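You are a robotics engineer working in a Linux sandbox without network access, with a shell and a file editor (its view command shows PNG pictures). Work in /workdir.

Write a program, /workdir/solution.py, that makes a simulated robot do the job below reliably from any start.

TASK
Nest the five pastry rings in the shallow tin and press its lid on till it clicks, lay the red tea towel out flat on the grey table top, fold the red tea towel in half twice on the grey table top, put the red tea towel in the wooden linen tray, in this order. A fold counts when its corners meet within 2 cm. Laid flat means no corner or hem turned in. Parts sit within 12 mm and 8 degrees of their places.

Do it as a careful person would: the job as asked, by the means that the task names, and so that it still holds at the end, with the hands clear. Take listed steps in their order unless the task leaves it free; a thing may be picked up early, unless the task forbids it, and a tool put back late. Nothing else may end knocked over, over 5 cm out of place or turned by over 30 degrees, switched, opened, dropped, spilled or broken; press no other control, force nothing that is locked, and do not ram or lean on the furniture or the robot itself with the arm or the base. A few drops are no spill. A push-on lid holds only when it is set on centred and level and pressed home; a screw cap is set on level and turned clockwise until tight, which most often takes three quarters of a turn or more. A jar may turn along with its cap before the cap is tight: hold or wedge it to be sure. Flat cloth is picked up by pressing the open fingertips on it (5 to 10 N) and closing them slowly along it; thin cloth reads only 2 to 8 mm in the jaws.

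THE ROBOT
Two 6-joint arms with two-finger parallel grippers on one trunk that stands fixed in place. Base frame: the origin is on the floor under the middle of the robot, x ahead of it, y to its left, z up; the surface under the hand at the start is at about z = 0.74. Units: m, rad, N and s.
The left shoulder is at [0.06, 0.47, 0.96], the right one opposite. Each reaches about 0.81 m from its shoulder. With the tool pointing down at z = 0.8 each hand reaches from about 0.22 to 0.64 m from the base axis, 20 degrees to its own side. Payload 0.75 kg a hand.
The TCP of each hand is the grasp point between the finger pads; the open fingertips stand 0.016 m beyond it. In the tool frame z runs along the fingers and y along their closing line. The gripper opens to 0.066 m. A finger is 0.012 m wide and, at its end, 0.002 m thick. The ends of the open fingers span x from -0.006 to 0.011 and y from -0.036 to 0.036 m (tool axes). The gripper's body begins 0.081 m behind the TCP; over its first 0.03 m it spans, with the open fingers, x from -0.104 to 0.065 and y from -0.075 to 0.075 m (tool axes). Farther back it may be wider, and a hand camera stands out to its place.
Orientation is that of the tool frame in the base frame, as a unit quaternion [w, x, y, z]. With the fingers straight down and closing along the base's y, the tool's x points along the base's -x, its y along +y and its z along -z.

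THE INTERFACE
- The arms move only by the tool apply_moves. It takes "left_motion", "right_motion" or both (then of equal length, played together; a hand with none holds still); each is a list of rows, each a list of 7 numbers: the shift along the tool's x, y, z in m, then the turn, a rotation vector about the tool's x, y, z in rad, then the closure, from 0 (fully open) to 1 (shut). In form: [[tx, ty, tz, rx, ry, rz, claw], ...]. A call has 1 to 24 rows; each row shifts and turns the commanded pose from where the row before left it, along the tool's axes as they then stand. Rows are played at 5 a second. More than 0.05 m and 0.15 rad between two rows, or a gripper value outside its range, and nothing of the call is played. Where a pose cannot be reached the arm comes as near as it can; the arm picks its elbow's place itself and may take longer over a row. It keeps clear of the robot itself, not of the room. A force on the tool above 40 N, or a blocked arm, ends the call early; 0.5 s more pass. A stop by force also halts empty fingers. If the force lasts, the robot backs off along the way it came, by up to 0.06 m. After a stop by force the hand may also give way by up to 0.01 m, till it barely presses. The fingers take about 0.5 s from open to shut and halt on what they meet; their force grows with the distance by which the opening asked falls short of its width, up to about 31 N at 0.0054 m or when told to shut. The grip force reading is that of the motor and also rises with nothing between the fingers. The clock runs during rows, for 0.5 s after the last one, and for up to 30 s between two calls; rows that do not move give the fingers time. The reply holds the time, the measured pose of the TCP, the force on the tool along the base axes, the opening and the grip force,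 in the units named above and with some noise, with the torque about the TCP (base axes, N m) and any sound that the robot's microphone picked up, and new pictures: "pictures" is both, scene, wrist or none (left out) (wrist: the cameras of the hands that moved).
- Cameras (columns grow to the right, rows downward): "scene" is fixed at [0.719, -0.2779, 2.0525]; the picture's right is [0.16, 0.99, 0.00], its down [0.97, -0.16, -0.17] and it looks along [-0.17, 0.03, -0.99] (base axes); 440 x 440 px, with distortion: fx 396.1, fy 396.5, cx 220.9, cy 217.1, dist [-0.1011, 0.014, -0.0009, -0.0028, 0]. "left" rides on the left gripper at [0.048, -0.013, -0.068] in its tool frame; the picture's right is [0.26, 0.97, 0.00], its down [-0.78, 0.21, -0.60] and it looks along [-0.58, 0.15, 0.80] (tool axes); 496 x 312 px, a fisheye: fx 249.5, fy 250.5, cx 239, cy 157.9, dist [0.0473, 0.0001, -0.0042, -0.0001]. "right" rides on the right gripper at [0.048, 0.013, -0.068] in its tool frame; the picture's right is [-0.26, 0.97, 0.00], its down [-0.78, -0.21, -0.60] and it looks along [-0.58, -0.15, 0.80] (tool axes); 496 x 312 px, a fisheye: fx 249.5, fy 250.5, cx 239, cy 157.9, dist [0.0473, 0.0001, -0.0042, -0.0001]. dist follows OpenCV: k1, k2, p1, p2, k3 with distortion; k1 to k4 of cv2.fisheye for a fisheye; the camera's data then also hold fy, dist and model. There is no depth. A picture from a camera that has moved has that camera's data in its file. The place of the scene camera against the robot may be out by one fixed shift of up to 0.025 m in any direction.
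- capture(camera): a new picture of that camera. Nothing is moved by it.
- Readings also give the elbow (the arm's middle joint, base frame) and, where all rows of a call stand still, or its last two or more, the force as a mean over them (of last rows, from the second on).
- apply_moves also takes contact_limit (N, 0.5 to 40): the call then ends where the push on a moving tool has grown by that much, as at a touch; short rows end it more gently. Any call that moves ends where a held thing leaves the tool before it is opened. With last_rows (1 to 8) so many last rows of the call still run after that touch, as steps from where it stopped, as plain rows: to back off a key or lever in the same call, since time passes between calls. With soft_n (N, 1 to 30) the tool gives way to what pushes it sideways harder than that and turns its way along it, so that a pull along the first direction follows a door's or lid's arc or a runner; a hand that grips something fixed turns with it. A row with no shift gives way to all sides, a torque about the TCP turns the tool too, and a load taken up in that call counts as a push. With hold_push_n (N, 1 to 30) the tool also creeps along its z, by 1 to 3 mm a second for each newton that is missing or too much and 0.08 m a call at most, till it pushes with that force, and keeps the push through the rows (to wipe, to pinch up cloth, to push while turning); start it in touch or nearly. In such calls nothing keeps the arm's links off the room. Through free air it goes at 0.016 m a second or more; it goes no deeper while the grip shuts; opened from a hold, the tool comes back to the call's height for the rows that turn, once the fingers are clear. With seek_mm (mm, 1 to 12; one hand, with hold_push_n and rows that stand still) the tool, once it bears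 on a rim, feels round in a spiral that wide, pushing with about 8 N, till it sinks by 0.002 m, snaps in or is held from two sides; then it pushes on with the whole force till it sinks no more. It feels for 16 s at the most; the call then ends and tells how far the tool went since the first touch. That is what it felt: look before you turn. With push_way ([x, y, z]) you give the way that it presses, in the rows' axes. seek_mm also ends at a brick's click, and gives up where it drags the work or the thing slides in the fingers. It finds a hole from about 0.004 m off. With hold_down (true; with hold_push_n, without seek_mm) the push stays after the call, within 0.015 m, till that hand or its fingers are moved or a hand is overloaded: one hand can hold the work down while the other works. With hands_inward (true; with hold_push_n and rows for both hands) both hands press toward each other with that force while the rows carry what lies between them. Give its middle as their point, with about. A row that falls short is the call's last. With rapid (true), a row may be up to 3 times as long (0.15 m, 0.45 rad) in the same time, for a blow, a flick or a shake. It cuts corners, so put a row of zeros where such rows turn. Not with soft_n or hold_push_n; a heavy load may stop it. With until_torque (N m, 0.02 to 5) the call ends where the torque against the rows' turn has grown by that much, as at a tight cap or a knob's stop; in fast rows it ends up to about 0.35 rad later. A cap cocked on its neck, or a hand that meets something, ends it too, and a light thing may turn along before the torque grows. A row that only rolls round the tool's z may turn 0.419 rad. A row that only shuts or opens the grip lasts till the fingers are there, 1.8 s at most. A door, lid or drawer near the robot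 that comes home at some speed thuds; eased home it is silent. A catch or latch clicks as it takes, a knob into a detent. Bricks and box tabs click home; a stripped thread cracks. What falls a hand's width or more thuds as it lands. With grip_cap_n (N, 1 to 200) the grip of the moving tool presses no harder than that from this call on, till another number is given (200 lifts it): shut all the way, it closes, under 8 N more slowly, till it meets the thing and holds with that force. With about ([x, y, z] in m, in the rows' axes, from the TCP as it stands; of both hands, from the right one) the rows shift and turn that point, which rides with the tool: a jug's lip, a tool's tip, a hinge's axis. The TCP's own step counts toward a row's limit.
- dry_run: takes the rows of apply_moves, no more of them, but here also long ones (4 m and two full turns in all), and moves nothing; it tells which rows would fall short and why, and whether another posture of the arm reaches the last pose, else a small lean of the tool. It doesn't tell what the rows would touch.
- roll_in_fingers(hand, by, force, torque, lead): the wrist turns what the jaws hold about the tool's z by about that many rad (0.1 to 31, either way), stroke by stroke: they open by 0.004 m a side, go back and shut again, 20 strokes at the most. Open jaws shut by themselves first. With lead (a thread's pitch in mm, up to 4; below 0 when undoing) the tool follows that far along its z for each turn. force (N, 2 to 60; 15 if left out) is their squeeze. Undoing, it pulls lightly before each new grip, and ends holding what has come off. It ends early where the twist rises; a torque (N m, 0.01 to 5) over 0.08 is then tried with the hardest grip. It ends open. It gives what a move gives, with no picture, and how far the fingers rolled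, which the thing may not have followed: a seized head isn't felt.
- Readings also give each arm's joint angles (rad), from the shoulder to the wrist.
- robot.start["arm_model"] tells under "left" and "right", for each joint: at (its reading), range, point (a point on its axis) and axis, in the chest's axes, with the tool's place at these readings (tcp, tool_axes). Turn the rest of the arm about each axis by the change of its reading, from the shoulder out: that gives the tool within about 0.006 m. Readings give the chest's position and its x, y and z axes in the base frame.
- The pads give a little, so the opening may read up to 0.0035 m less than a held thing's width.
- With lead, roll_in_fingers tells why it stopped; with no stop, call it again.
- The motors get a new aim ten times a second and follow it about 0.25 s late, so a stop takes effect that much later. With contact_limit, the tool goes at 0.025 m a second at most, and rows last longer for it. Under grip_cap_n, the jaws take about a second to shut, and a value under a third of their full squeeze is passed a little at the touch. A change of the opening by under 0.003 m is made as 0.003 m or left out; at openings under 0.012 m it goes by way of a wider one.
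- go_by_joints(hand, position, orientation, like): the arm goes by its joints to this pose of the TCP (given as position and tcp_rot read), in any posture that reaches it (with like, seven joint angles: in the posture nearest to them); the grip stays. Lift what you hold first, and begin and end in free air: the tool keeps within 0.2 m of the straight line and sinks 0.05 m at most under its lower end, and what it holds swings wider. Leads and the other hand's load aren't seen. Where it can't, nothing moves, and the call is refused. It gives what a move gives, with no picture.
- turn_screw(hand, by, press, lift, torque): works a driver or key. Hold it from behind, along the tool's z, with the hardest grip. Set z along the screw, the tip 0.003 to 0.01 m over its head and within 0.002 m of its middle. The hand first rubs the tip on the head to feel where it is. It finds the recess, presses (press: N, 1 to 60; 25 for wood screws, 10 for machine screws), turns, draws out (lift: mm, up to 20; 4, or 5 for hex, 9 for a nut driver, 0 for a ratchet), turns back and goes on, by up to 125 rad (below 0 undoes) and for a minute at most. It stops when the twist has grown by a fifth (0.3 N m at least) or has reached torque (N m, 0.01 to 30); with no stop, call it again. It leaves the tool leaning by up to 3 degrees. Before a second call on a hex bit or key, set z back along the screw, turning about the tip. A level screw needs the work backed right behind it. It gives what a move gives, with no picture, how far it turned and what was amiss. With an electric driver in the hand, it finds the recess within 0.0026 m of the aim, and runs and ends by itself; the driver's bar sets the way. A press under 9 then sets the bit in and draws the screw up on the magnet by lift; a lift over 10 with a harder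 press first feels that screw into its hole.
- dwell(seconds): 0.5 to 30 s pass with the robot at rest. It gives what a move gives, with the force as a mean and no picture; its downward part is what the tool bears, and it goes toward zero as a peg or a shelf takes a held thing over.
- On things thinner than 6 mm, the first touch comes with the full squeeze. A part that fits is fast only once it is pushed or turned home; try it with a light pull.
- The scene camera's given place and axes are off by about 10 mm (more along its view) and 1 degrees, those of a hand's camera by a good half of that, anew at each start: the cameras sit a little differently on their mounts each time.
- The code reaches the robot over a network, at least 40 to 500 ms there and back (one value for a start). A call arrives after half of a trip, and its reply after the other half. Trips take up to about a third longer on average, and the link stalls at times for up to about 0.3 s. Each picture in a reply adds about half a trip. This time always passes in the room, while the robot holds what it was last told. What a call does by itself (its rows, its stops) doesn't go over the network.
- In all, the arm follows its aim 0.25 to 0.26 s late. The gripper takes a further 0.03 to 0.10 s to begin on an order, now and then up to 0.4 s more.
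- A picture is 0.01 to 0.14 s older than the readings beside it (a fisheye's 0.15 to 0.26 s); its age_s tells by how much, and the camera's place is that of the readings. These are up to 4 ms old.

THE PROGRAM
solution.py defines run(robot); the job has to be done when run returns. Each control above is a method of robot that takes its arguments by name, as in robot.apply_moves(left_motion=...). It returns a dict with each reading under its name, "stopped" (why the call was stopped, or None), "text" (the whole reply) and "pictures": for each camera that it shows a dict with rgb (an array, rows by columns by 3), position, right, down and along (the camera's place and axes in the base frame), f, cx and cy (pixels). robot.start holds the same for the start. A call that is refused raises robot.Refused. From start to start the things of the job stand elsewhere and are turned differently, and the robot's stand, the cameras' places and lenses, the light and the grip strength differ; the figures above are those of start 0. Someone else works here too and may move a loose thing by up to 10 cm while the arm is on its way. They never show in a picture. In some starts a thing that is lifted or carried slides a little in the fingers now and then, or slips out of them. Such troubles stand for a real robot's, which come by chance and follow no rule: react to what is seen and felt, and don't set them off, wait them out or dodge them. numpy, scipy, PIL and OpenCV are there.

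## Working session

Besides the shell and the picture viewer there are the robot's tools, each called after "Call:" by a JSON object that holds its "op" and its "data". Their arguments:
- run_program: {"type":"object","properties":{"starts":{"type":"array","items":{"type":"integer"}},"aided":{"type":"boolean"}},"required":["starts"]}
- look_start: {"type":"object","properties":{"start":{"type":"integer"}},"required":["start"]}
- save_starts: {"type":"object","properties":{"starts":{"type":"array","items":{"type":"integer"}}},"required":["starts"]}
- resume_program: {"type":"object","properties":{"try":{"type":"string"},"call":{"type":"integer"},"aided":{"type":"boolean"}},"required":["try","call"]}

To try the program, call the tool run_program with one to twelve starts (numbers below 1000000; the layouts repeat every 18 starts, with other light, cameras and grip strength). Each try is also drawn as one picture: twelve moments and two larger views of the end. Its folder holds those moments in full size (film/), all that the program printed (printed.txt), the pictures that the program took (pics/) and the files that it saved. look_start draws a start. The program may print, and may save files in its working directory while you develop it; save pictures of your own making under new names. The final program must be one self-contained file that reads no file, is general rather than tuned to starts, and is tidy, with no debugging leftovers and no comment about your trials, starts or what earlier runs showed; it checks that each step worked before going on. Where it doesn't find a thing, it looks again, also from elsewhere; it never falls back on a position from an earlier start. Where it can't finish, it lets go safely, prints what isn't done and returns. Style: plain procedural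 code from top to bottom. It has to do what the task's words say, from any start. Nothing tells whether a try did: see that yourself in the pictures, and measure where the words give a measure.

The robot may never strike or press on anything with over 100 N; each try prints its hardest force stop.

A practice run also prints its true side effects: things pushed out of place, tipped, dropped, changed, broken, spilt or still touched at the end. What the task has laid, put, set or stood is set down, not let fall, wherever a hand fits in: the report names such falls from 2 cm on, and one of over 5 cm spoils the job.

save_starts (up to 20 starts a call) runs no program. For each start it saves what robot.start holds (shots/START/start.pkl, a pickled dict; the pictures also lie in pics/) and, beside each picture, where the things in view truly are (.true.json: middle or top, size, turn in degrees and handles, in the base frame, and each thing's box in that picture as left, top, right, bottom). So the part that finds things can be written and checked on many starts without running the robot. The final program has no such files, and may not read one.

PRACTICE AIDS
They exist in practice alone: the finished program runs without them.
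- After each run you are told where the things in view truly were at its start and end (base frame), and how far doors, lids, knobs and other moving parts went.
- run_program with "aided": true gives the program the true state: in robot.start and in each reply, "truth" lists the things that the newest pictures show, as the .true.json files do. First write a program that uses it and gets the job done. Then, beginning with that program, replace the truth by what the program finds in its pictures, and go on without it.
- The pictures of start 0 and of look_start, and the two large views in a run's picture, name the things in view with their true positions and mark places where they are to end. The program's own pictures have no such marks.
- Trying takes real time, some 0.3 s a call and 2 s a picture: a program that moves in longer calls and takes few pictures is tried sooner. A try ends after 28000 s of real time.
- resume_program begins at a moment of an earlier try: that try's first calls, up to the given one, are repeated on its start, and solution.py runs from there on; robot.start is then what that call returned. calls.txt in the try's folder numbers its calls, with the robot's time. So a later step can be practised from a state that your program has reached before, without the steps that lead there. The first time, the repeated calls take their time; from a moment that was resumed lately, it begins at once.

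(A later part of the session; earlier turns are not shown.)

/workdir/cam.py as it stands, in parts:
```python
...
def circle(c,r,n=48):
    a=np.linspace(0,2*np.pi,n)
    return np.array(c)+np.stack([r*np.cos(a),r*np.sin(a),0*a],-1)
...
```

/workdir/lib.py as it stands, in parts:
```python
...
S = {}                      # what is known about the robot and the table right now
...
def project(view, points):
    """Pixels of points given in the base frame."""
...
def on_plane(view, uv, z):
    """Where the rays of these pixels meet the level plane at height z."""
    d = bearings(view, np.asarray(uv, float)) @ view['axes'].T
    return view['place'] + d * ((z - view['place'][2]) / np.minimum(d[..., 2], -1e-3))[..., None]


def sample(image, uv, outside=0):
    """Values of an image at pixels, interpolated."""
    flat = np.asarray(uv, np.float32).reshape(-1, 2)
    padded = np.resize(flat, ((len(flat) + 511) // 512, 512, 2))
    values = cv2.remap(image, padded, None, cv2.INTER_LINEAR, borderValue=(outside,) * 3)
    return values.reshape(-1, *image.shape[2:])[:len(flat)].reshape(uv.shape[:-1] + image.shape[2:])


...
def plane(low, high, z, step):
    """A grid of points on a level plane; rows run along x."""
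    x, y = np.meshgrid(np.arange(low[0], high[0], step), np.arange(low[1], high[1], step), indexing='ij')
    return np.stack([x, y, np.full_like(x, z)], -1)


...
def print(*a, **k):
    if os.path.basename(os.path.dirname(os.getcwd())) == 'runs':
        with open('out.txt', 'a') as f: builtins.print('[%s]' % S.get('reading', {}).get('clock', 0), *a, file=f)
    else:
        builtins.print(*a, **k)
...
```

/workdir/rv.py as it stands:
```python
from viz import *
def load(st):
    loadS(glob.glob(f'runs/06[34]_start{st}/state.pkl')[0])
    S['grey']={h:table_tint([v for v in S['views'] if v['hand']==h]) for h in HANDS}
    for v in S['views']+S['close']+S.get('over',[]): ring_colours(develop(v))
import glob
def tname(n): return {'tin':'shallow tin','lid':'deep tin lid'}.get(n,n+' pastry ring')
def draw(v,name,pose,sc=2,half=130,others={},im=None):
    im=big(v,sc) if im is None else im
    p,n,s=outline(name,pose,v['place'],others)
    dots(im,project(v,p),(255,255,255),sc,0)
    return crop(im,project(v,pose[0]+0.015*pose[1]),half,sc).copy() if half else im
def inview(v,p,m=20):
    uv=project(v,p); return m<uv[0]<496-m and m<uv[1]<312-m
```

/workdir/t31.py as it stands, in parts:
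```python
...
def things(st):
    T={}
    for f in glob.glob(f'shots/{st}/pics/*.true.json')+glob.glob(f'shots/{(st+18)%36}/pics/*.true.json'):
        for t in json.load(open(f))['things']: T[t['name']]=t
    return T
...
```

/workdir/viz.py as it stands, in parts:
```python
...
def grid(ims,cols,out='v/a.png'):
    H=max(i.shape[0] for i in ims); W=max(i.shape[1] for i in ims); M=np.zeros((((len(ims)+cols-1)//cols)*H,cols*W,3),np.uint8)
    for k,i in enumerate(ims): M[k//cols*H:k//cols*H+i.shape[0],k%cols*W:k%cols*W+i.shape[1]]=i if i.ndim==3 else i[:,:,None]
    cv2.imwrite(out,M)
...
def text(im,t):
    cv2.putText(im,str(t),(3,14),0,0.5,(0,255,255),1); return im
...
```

View /workdir/v/a.png

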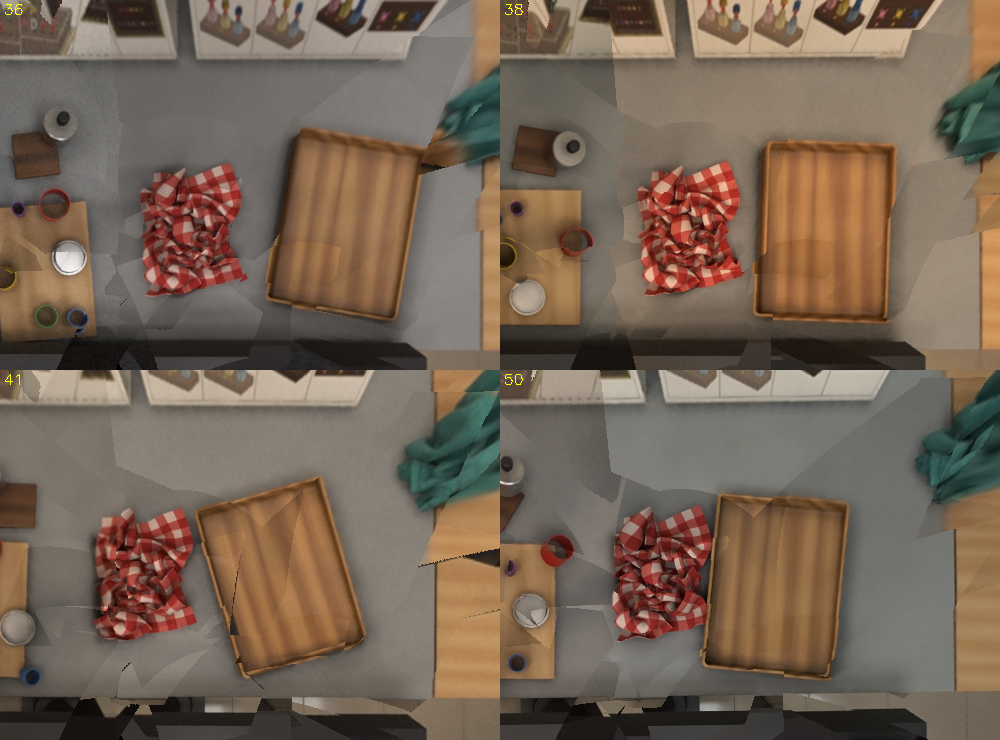

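```bash
cd /workdir; grep -l "held')" exp/*.py; grep -n "slide(" exp/e*.py | cut -c1-220; cat exp/e14.py 2>/dev/null | head -40
```

```text
exp/e11.py
exp/e13.py
exp/e13.py:21:    slide('right', k + 0.018 * level((a + b) / 2), o + [0.255, -0.26, 0], 90)
exp/e13.py:24:    slide('left', k + 0.018 * level((a + b) / 2), o + [0.225, 0.02, 0], -90)
exp/e18.py:6:    slide('left', at_height(c[0], z) + [0.018, -0.014, 0], c[0] + [-0.012, -0.012, 0], 0)
exp/e23.py:17:        slide(h, p, p + [0.028, 0, 0], 0)
exp/e26.py:14:                slide(h, p, p + [0.275 - corner[0], 0, 0], 0)
exp/e28.py:13:            slide(h, p, p + [0.265 - corner[0], 0, 0], 0)
def dry(h, poses):
    p0, R0 = S['command'][h]; rows = []
    for p, R in poses:
        p = np.array(p); rows.append([float(v) for v in (*(R0.T @ (p - p0)), *rotvec(R0.T @ R), S['claw'][h])]); p0, R0 = p, R
    return S['robot'].dry_run(**{h + '_motion': rows})['text']
def sweep(marks, half, ahead=0, **kw):
    paths = {h: [] for h in HANDS}
    for m in marks:
        for h in HANDS:
            p = np.array(m) + half * level(ahead + 90 * SIDE[h])
            R = reaching_axes(h, p, ahead - 90 * SIDE[h])
            q = joints_for(h, p - R @ PAD, R)
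            paths[h].append(forward(h, q + friction_lead(h, q, np.zeros(6))))
    t = S['reading']['clock']
    r = play(paths, rapid=True, **kw)
    print('sweep took', r['clock'] - t, len(marks), [gap(h) for h in HANDS])
def run(robot):
    restore(robot, '/workdir/runs/017_start7/held.pkl'); fresh()
    y = -0.12; z = S['table']; half = 0.16
    for name, x0, rows in (
        ('slow', 0.50, [(0.55, 0.53), (0.60, 0.53), (0.645, 0.515), (0.65, 0.467), (0.64, 0.42), (0.61, 0.385), (0.585, 0.36), (0.585, 0.36)]),
        ('fast', 0.42, [(0.50, 0.54), (0.58, 0.54), (0.645, 0.51), (0.65, 0.44), (0.63, 0.39), (0.6, 0.36), (0.6, 0.36)])):
        carry([((x0, y, z + 0.3), half, 0), ((x0, y, z + 0.54), half, 0)], rest=10)
        towel_truth('hang')
        sweep([(x, y, z + u) for x, u in rows], half, pictures='both')
        towel_truth(name)
        carry([((0.5, y, z + 0.26), half, 0), ((0.36, y, z + 0.11), half, 0), ((0.265, y, z + 0.015), half, 0)], speed=0.15, pictures='both')
        towel_truth('laid')
    let_go()
    towel_truth('end')
    overview('top')
    save(); savelog()
    h = 'left'
    for yaw, tilt, a, b in ((0, 0, (0.3, 0, 0.76), (0.15, 0, 0.76)), (-90, 0, (0.3, 0, 0.76), (0.15, 0, 0.76)), (-90, 0, (0.3, 0, 0.72), (0.15, 0, 0.72)), (-90, 0, (0.3, 0, 0.78), (0.15, 0, 0.78)), (0, 0, (0.3, 0.2, 0.76), (0.15, 0.2, 0.76)), (-90, 0, (0.3, 0.2, 0.76), (0.15, 0.2, 0.76)), (0, 0, (0.12, 0, 0.95), (0.12, 0, 0.75)), (-90, 45, (0.35, -0.15, 0.76), (0.15, -0.15, 0.76)), (0, -20, (0.3, 0.1, 0.76), (0.15, 0.1, 0.76))):
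        R = hand_axes(yaw, tilt)
        print(yaw, tilt, a, b, dry(h, [(a, R), (b, R)]))
```

```bash
cd /workdir; cat > t70.py <<'E'
from rv import *
from t31 import things
ims=[]
for st in (36,43,41,50,39,52):
    load(st)
    c=np.array(things(st%18)['red tea towel']['own_corners'])
    m=c.mean(0); lo=m-[0.2,0.17,0]
    P=plane(lo,m+[0.2,0.17,0],0.755,0.0008)[::-1,::-1]
    best=np.zeros(P.shape[:2]); out=np.zeros(P.shape[:2]+(3,),np.uint8)
    v=[v for v in S['views'] if v['hand']=='right'][-1]
    out=np.ascontiguousarray(sample(v['rgb'],project(v,P))[:,:,::-1])
    for k,q in enumerate(c):
        q=on_plane(v,project(v,q),0.755); uv=((P[0,0]-q)[:2]/0.0008)[::-1]; cv2.circle(out,tuple(uv.astype(int).tolist()),4,(0,255,0),1)
    ims.append(text(out,st)); print(st,c.round(3).tolist())
grid(ims,3)
E
python3 t70.py
```

```text
36 [[0.265, -0.097, 0.77], [0.3, -0.291, 0.741], [0.528, -0.259, 0.755], [0.511, -0.104, 0.741]]
43 [[0.315, -0.047, 0.77], [0.35, -0.241, 0.741], [0.578, -0.209, 0.755], [0.561, -0.054, 0.741]]
41 [[0.315, 0.003, 0.77], [0.35, -0.191, 0.741], [0.578, -0.159, 0.755], [0.561, -0.004, 0.741]]
50 [[0.315, -0.048, 0.77], [0.348, -0.216, 0.777], [0.578, -0.21, 0.755], [0.561, -0.054, 0.741]]
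39 [[0.265, -0.097, 0.77], [0.3, -0.291, 0.741], [0.526, -0.248, 0.761], [0.511, -0.104, 0.741]]
52 [[0.315, -0.047, 0.77], [0.35, -0.241, 0.741], [0.578, -0.209, 0.755], [0.561, -0.054, 0.741]]
```

View /workdir/v/a.png

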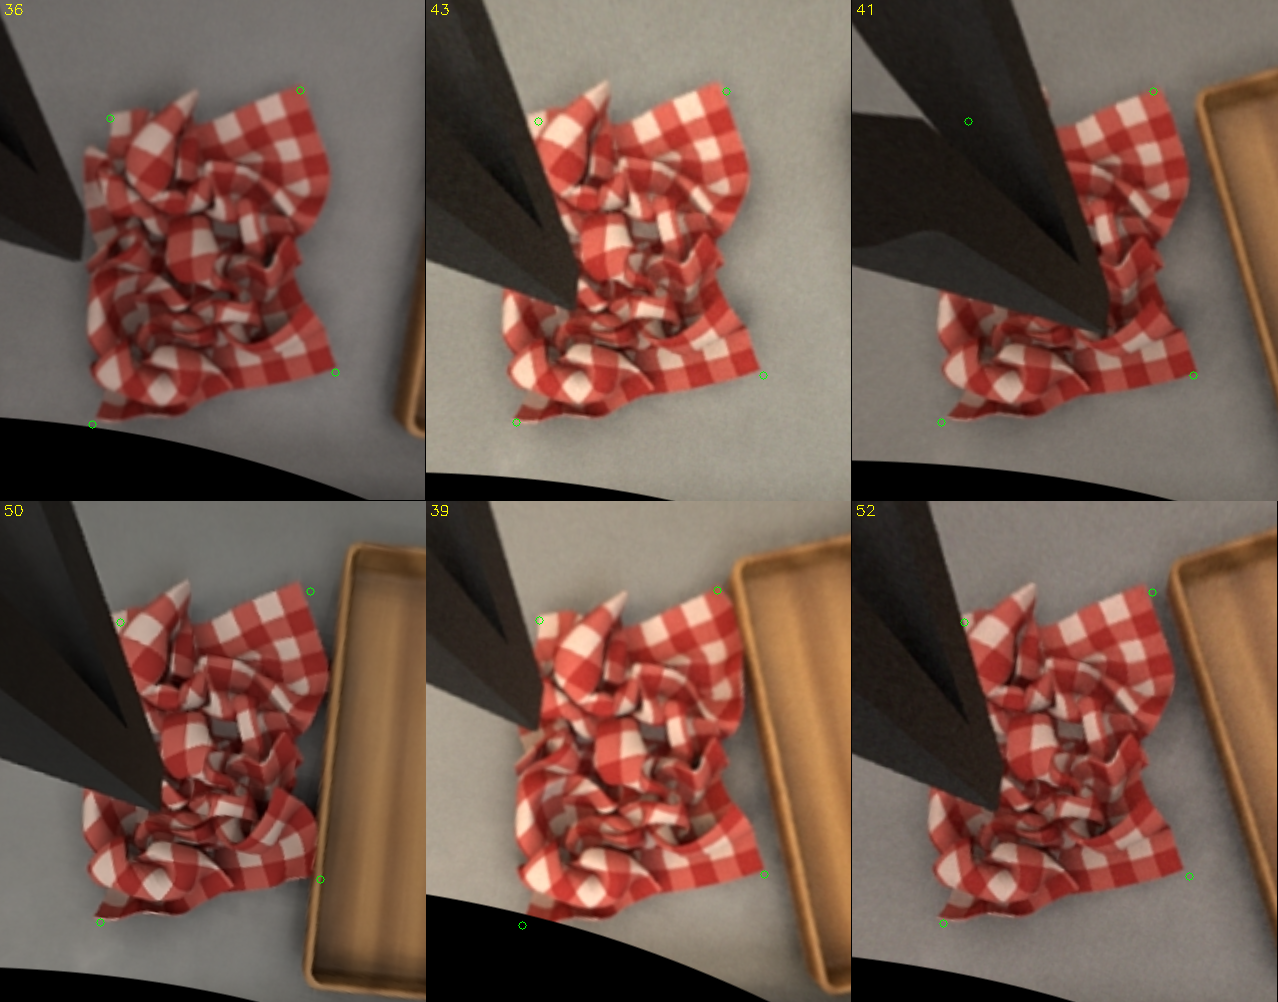

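```bash
cd /workdir; cat exp/e13.py exp/e36.py; sed -n 1,60p src/50_round.py; ls runs/047_start7 runs/047_start7/film; cat runs/047_start7/out.txt | cut -c1-250
```

```text
def vtest(h, p, yaw):
    zs = []
    for roll in (3, -3):
        R = hand_axes(yaw, 0, roll); tcp = np.array(p) - R @ PAD
        move(h, tcp + 0.015 * UP, R, claw=0)
        press_down(h, tcp, R, 3)
        P, Rm = tool(h)
        zs.append(((P + Rm @ PAD)[2] - abs(Rm[2, 1]) * 0.034, S['reading'][h + '_contact_force'][2]))
    move(h, tcp + 0.08 * UP, R)
    print('vtest', h, p, yaw, np.round(zs, 4).tolist(), 'roll error deg', np.degrees((zs[0][0] - zs[1][0]) / 0.068).round(2))
def run(robot):
    quick(robot); fresh()
    S['grey'] = {h: table_tint([v for v in S['views'] if v['hand'] == h]) for h in HANDS}
    S['table'] = 0.742
    c = towel_truth('start')
    o = c[1] - [0.35, -0.241, 0.741]
    vtest('right', (o + [0.265, -0.24, 0.742]).round(3), 90); vtest('right', (o + [0.265, -0.24, 0.742]).round(3), 0)
    vtest('left', (o + [0.255, -0.02, 0.742]).round(3), -90); vtest('left', (o + [0.255, -0.02, 0.742]).round(3), 0)
    move('left', [0.3, 0.2, 0.9], hand_axes(-60))
    k, a, b, _ = see_corner('right', c[1], 90, 60)
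    slide('right', k + 0.018 * level((a + b) / 2), o + [0.255, -0.26, 0], 90)
    c = towel_truth()
    k, a, b, _ = see_corner('left', c[0], -80, -45, 10)
    slide('left', k + 0.018 * level((a + b) / 2), o + [0.225, 0.02, 0], -90)
    c = towel_truth()
    pinch_corner('right', c[1], 90, 45)
    c = towel_truth()
    pinch_corner('left', c[0], -90, -45)
    towel_truth()
    y = o[1] - 0.12; z = S['table']
    carry([((0.32, y, z + 0.1), 0.13, 0), ((0.36, y, z + 0.3), 0.14, 0), ((0.45, y, z + 0.47), 0.145, 0)], rest=4, pictures='both')
    towel_truth()
    save('held')
    carry([((0.66, y, z + 0.47), 0.148, 0)], rest=8, speed=0.12, pictures='both')
    towel_truth()
    carry([((0.65, y, z + 0.42), 0.148, 0), ((0.5, y, z + 0.28), 0.148, 0), ((0.35, y, z + 0.12), 0.148, 0), ((0.245, y, z + 0.02), 0.148, 0), ((0.24, y, z + 0.005), 0.148, 0)], speed=0.15, pictures='wrist')
    towel_truth()
    let_go()
    towel_truth()
    overview('top')
    save(); savelog()
def flip_axes(h, p, yaw, roll):
    if h == 'left': return reaching_axes(h, p, yaw)
    return hand_axes(yaw, 0, roll)
def run(robot):
    rejoin(robot, '047_start7'); fresh(); n = variant()
    z = S['table'] = 0.742
    t = truth()['red tea towel']; c = np.array(t['own_corners'])
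    travel({'left': [(np.array([0.48, 0.1, 0.9]), hand_axes(-45))], 'right': [(np.array([0.28, -0.05, 0.9]), hand_axes(-45))]})
    grips = {}; width = (0.056, 0.048, 0.056, 0.048)[n]
    for h, guess, inward, side in (('left', np.array([0.52, 0.05, z]), -135, 90), ('right', at_height(c[0], z), -45, 90)):
        corner, a, b, score = look_at_corner(h, guess, inward, side, z + (0.008 if h == 'left' else 0.003))
        d = (a + b) / 2
        inset = 0.003 if h == 'left' else -0.003
        p = at_height(corner, z + 0.003) + (inset + width / 2) * level(d)
        grips[h] = (p, corner_axes(h, p, d, side), level(d))
    gather(grips, width, follow=1.25, force=10, favour=-0.0001); look('left'); look('right')
    c = pairs('pinched'); print(c[0] - tips('right'), c[3] - tips('right'))
    if min(gap(h) for h in HANDS) < 0.001: save(); savelog(); return
    X = {h: tips(h)[0] for h in HANDS}; print(X)
    def go(marks, **kw):
        ways = {h: [] for h in HANDS}
        for y, u, yl, yr, roll in marks:
            for h in HANDS:
                p = np.array([X[h], y, z + u]); ways[h].append((p, flip_axes(h, p, yl if h == 'left' else yr, roll)))
        print('slack', [round(min(slack(h, p - R @ PAD, R) for p, R in ways[h]), 2) for h in HANDS])
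        go_tips(ways, **kw)
    go([(0.03, 0.1, -30, 20, 0), (0.04, 0.14, -15, 0, 0), (0.065, 0.14, -15, 0, 0)], speed=0.12)
    c = pairs('dragged'); print(c.tolist()); save('dragged')
    e = c[1:3, 1].mean() + 0.003
    roll = (40, 40, 0, 0)[n]; yaw = (0, 0, -45, -45)[n]
    go([(e + 0.2, 0.14, 0, 0, 0), (e + 0.14, 0.13, 0, yaw / 3, roll / 3), (e + 0.09, 0.1, 10, yaw * 2 / 3, roll * 2 / 3)], speed=0.12, rest=1)
    c = pairs('near'); look('left'); look('right')
    X['right'] = c[1:3, 0].mean() + 0.006 + 0.032; 
    pr = np.array([X['right'], e + 0.033, z + 0.028]); pl = np.array([X['left'], e + 0.04, z + 0.05])
    go_tips({'left': [(pl + [0, 0.02, 0.02], reaching_axes('left', pl + [0, 0.02, 0.02], 20)), (pl, reaching_axes('left', pl, 20))], 'right': [(pr + [0, 0.015, 0.03], hand_axes(yaw, 0, roll)), (pr, hand_axes(yaw, 0, roll))]}, speed=0.08, rest=1)
    print('left', tips('left') - pl, degrees_between(tool('left')[1][:, 2], -UP), 'right z', tool('right')[1][:, 2])
    c = pairs('over'); print(c.tolist()); look('left'); look('right')
    jaws({h: 0.05 for h in HANDS}, rows=3)
    c = pairs('open'); look('left'); look('right')
    travel({h: [(tool(h)[0] + 0.03 * UP - 0.05 * tool(h)[1][:, 2], tool(h)[1])] for h in HANDS}, speed=0.12)
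    c = pairs('fold 2'); print(c.tolist(), spread(c)); look('left'); look('right'); snap()
    save(); savelog()


# ---------------------------------------------------------------- seeing the rings, the tin and the lid

RINGS = {'red': 0.028, 'yellow': 0.024, 'green': 0.020, 'blue': 0.016, 'purple': 0.012}     # outer radii
RING_HEIGHT = 0.030
WALL = 0.002
SEEN, SURE = 0.33, 0.52     # scores of a fit
TUBES = {name: [(r - WALL, r, 0.0, RING_HEIGHT)] for name, r in RINGS.items()}     # radii and heights of the parts
TUBES['tin'] = [(0.0, 0.035, 0.0, 0.004), (0.030, 0.035, 0.004, 0.006), (0.030, 0.0306, 0.006, 0.0135)]
TUBES['lid'] = [(0.0, 0.034, 0.0, 0.031), (0.0, 0.0323, 0.031, 0.0335), (0.0, 0.0063, 0.0335, 0.0415),
                (0.0, 0.011, 0.0415, 0.0523)]
EDGES = {name: [(r - 0.0003, 0.0), (r - WALL, 0.0), (r, RING_HEIGHT), (r - WALL, RING_HEIGHT)]
         for name, r in RINGS.items()}
EDGES['tin'] = [(0.035, 0.006), (0.0303, 0.0135), (0.030, 0.004)]
EDGES['lid'] = [(0.034, 0.0), (0.034, 0.031), (0.0323, 0.0335), (0.0063, 0.0335), (0.011, 0.0415), (0.0108, 0.0523)]
TINTS = {   # against the table's tint; the plain ones are table, wood, tub and other cloth
    'red': [(0.62, -0.25), (1.0, -0.15)], 'yellow': [(0.2, -0.7), (0.25, -1.3)],
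    'green': [(-0.02, -0.45), (-0.22, -0.36), (-0.5, -0.7)],
    'blue': [(0.02, 0.18), (-0.12, 0.36), (-0.45, 0.52)], 'purple': [(0.33, 0.22), (0.6, 0.8)],
    'plain': [(0.0, 0.0), (0.12, -0.16), (0.24, -0.31), (0.35, -0.45), (-0.13, 0.11), (-0.27, 0.22), (-0.45, -0.02)]}


def ring_colours(view):
    """Add to a picture each pixel's likeness to each ring."""
    t = view['tint']
    away = {name: np.min([norm(t - np.float32(m)) for m in marks], axis=0) for name, marks in TINTS.items()}
    for name in RINGS:
        rival = np.min([d for other, d in away.items() if other != name], axis=0)
        view[name] = np.clip(0.5 + (rival - away[name]) / 0.3, 0, 1)
    return view


def crosses(name, pose, eye, points, margin=0.0, until=1.0):
    """Whether the rays from the eye to the points (or so many times as far) pass through a round thing."""
    M = swing(UP, pose[1])
    o, d = (eye - pose[0]) @ M, (points - eye) @ M
    nearest = -(d[:, :2] @ o[:2]) / np.maximum(norm(d[:, :2]) ** 2, 1e-12)
    hit = np.zeros(len(points), bool)
    for inner, outer, low, high in TUBES[name]:
        t = (np.array([[low - margin], [high + margin]]) - o[2]) / (d[:, 2] + 1e-12)
        t0, t1 = np.maximum(t.min(0), 0), np.minimum(t.max(0), until)
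        r0, r1, least = (norm(o[:2] + k[:, None] * d[:, :2]) for k in (t0, t1, np.clip(nearest, t0, t1)))
        hit |= (t0 < t1) & (least < outer + margin) & (np.maximum(r0, r1) > inner - margin)
    return hit


def outline(name, pose, eye, others):
    """The visible edges of a round thing: points, normals across the line of sight, and the side the thing is on."""
    foot, axis = pose
    M = swing(UP, axis)
    points, tangents = [], []
    for r, z in EDGES[name]:
        a = np.linspace(0, 2 * np.pi, int(20 + 1200 * r), endpoint=False)
        points.append(np.c_[r * np.cos(a), r * np.sin(a), z + 0 * a])
        tangents.append(np.c_[-np.sin(a), np.cos(a), 0 * a])
    o = (eye - foot) @ M
    for _, r, low, high in TUBES[name]:
        if high - low > 0.011 and norm(o[:2]) > 1.2 * r:
            z = np.arange(low + 0.002, high - 0.001, 0.003)
runs/047_start7:
calls.txt
film
film.png
log.pkl
near.pkl
out.txt
pics
printed.txt
solution.py
state.pkl

runs/047_start7/film:
00_204s.png
01_209s.png
02_220s.png
03_248s.png
04_263s.png
05_268s.png
06_277s.png
07_282s.png
08_286s.png
09_294s.png
10_298s.png
11_308s.png
[208.2] rejoined at 208.2 208.2
[214.5] corner (array([0.2427, 0.0602, 0.744 ]), np.float64(-96.1561813046615), np.float64(-2.406906007773625), np.float64(0.9585251996510453))
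[222.7] slide from left 222.7 at [0.2724 0.0434 0.7598] err [ 1.2 -2.9 -0.2] F [3.7, -5.9, 7.7] gap 0.0 18.3
[224.6] slide to left 224.6 at [0.2939 0.041  0.76  ] err [ 0.4 -5.2  4.5] F [-2.6, 0.4, 6.6] gap 0.0 18.4
[229.4] corner (array([0.2509, 0.0613, 0.744 ]), np.float64(-100.50461125995328), np.float64(-2.0568127693793787), np.float64(0.9485198135150998))
[229.4] left [0.2509 0.0613 0.744 ] -51.28071201466633 [0.2691 0.0387 0.744 ] outer lower by 0.0005375480367508753
[235.4] corner (array([ 0.2338, -0.2887,  0.744 ]), np.float64(-1.563246191493406), np.float64(85.5295265485999), np.float64(0.8922552999015777))
[241.8] slide from right 241.8 at [ 0.2622 -0.2749  0.7599] err [-0.1 -0.2 -0.1] F [-6.4, -5.8, 12.5] gap 0.0 19.3
[243.7] slide to right 243.7 at [ 0.2925 -0.2724  0.7601] err [-1.   2.3  0. ] F [-7.4, -3.1, 11.8] gap 0.0 19.7
[248.5] corner (array([ 0.2406, -0.2918,  0.744 ]), np.float64(-1.4341284605541347), np.float64(87.00655856082207), np.float64(0.8686221470987604))
[248.5] right [ 0.2406 -0.2918  0.744 ] 42.78621505013397 [ 0.2619 -0.2722  0.744 ] outer lower by 0.0005375480367508753
[257.8] press left 257.8 at [0.2735 0.0387 0.7599] err [ 1.8 -2.3 -0.1] F [-2.2, 6.2, 11.6] gap 0.0445 0.8
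[257.8] press right 257.8 at [ 0.2649 -0.2749  0.7596] err [ 0.9 -0.  -0.4] F [-4.9, -6.4, 12.7] gap 0.0441 0.5
[262.6] shut left 262.6 at [0.2745 0.0357 0.7598] err [ 2.8 -5.3 -0.2] F [-2.3, 4.0, 6.1] gap 0.002 18.4
[262.6] shut right 262.6 at [ 0.2668 -0.2721  0.7599] err [ 2.7  2.8 -0.1] F [-1.7, -2.5, 6.8] gap 0.0029 3.7
[267.7] lifted left 267.7 at [0.2713 0.0398 0.7799] err [-0.4 -1.2 19.9] F [3.3, -8.6, -4.7] gap 0.0016 17.2
[267.7] lifted right 267.7 at [ 0.2646 -0.2738  0.7807] err [ 0.5  1.1 20.7] F [3.0, 4.1, -5.6] gap 0.0022 25.7
[267.7] pinched A-D [-480.    2.   17.] B-C [-482.   31.    9.] C [ 0.731 -0.308  0.743] D [0.735 0.045 0.741] top 0.775 open 0.98 mid [0.484, -0.13] gaps [0.0016, 0.0022]
[267.7] [-0.0136  0.0096 -0.0059] [-0.0134 -0.006  -0.0127]
[267.7] 0.15426603436766337
[267.7] least slack [np.float64(0.14), np.float64(0.1)]
[276.6] carried [array([-0.002,  0.001, -0.001]), array([-0.002, -0.002, -0.002])] [0.0014, 0.0022]
[276.6] hang A-D [ -1. -12. 461.] B-C [-33.  23. 465.] C [ 0.284 -0.296  0.751] D [0.255 0.052 0.758] top 1.239 open 0.12 mid [0.273, -0.126] gaps [0.0014, 0.0022]
[276.6] [-0.0038  0.0113 -0.0119] [-0.0076 -0.003  -0.014 ]
[276.6] least slack [np.float64(0.18), np.float64(0.11)]
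[281.2] half laid A-D [261. -17. 221.] B-C [256.  26. 221.] C [ 0.28  -0.301  0.741] D [0.28  0.051 0.744] top 0.985 open 0.59 mid [0.474, -0.128] gaps [0.0014, 0.0022]
[281.2] least slack [np.float64(0.11), np.float64(0.59)]
[285.2] carried [array([-0., -0., -0.]), array([-0.001,  0.   , -0.002])] [0.0014, 0.0022]
[285.2] near A-D [ 65. -22.  83.] B-C [66. 23. 76.] C [ 0.28  -0.301  0.741] D [0.28  0.051 0.744] top 0.84 open 0.51 mid [0.409, -0.13] gaps [0.0014, 0.0022]
[285.2] saved near at call 183 clock 285.2
[290.1] over A-D [ 10. -20.  18.] B-C [20. 24. 10.] C [ 0.278 -0.301  0.741] D [0.28  0.051 0.744] top 0.776 open 0.51 mid [0.397, -0.129] gaps [0.0014, 0.0022]
[293.7] opened A-D [ -3. -11.  -1.] B-C [2. 4. 2.] C [ 0.278 -0.301  0.741] D [0.28  0.051 0.744] top 0.761 open 0.52 mid [0.397, -0.129] gaps [0.0502, 0.05]
[297.7] fold 1 A-D [ -3. -11.  -1.] B-C [2. 4. 2.] C [ 0.278 -0.301  0.741] D [0.28  0.051 0.744] top 0.761 open 0.52 mid [0.397, -0.129] gaps [0.0502, 0.05]
[307.2] saved state at call 188 clock 307.2
```

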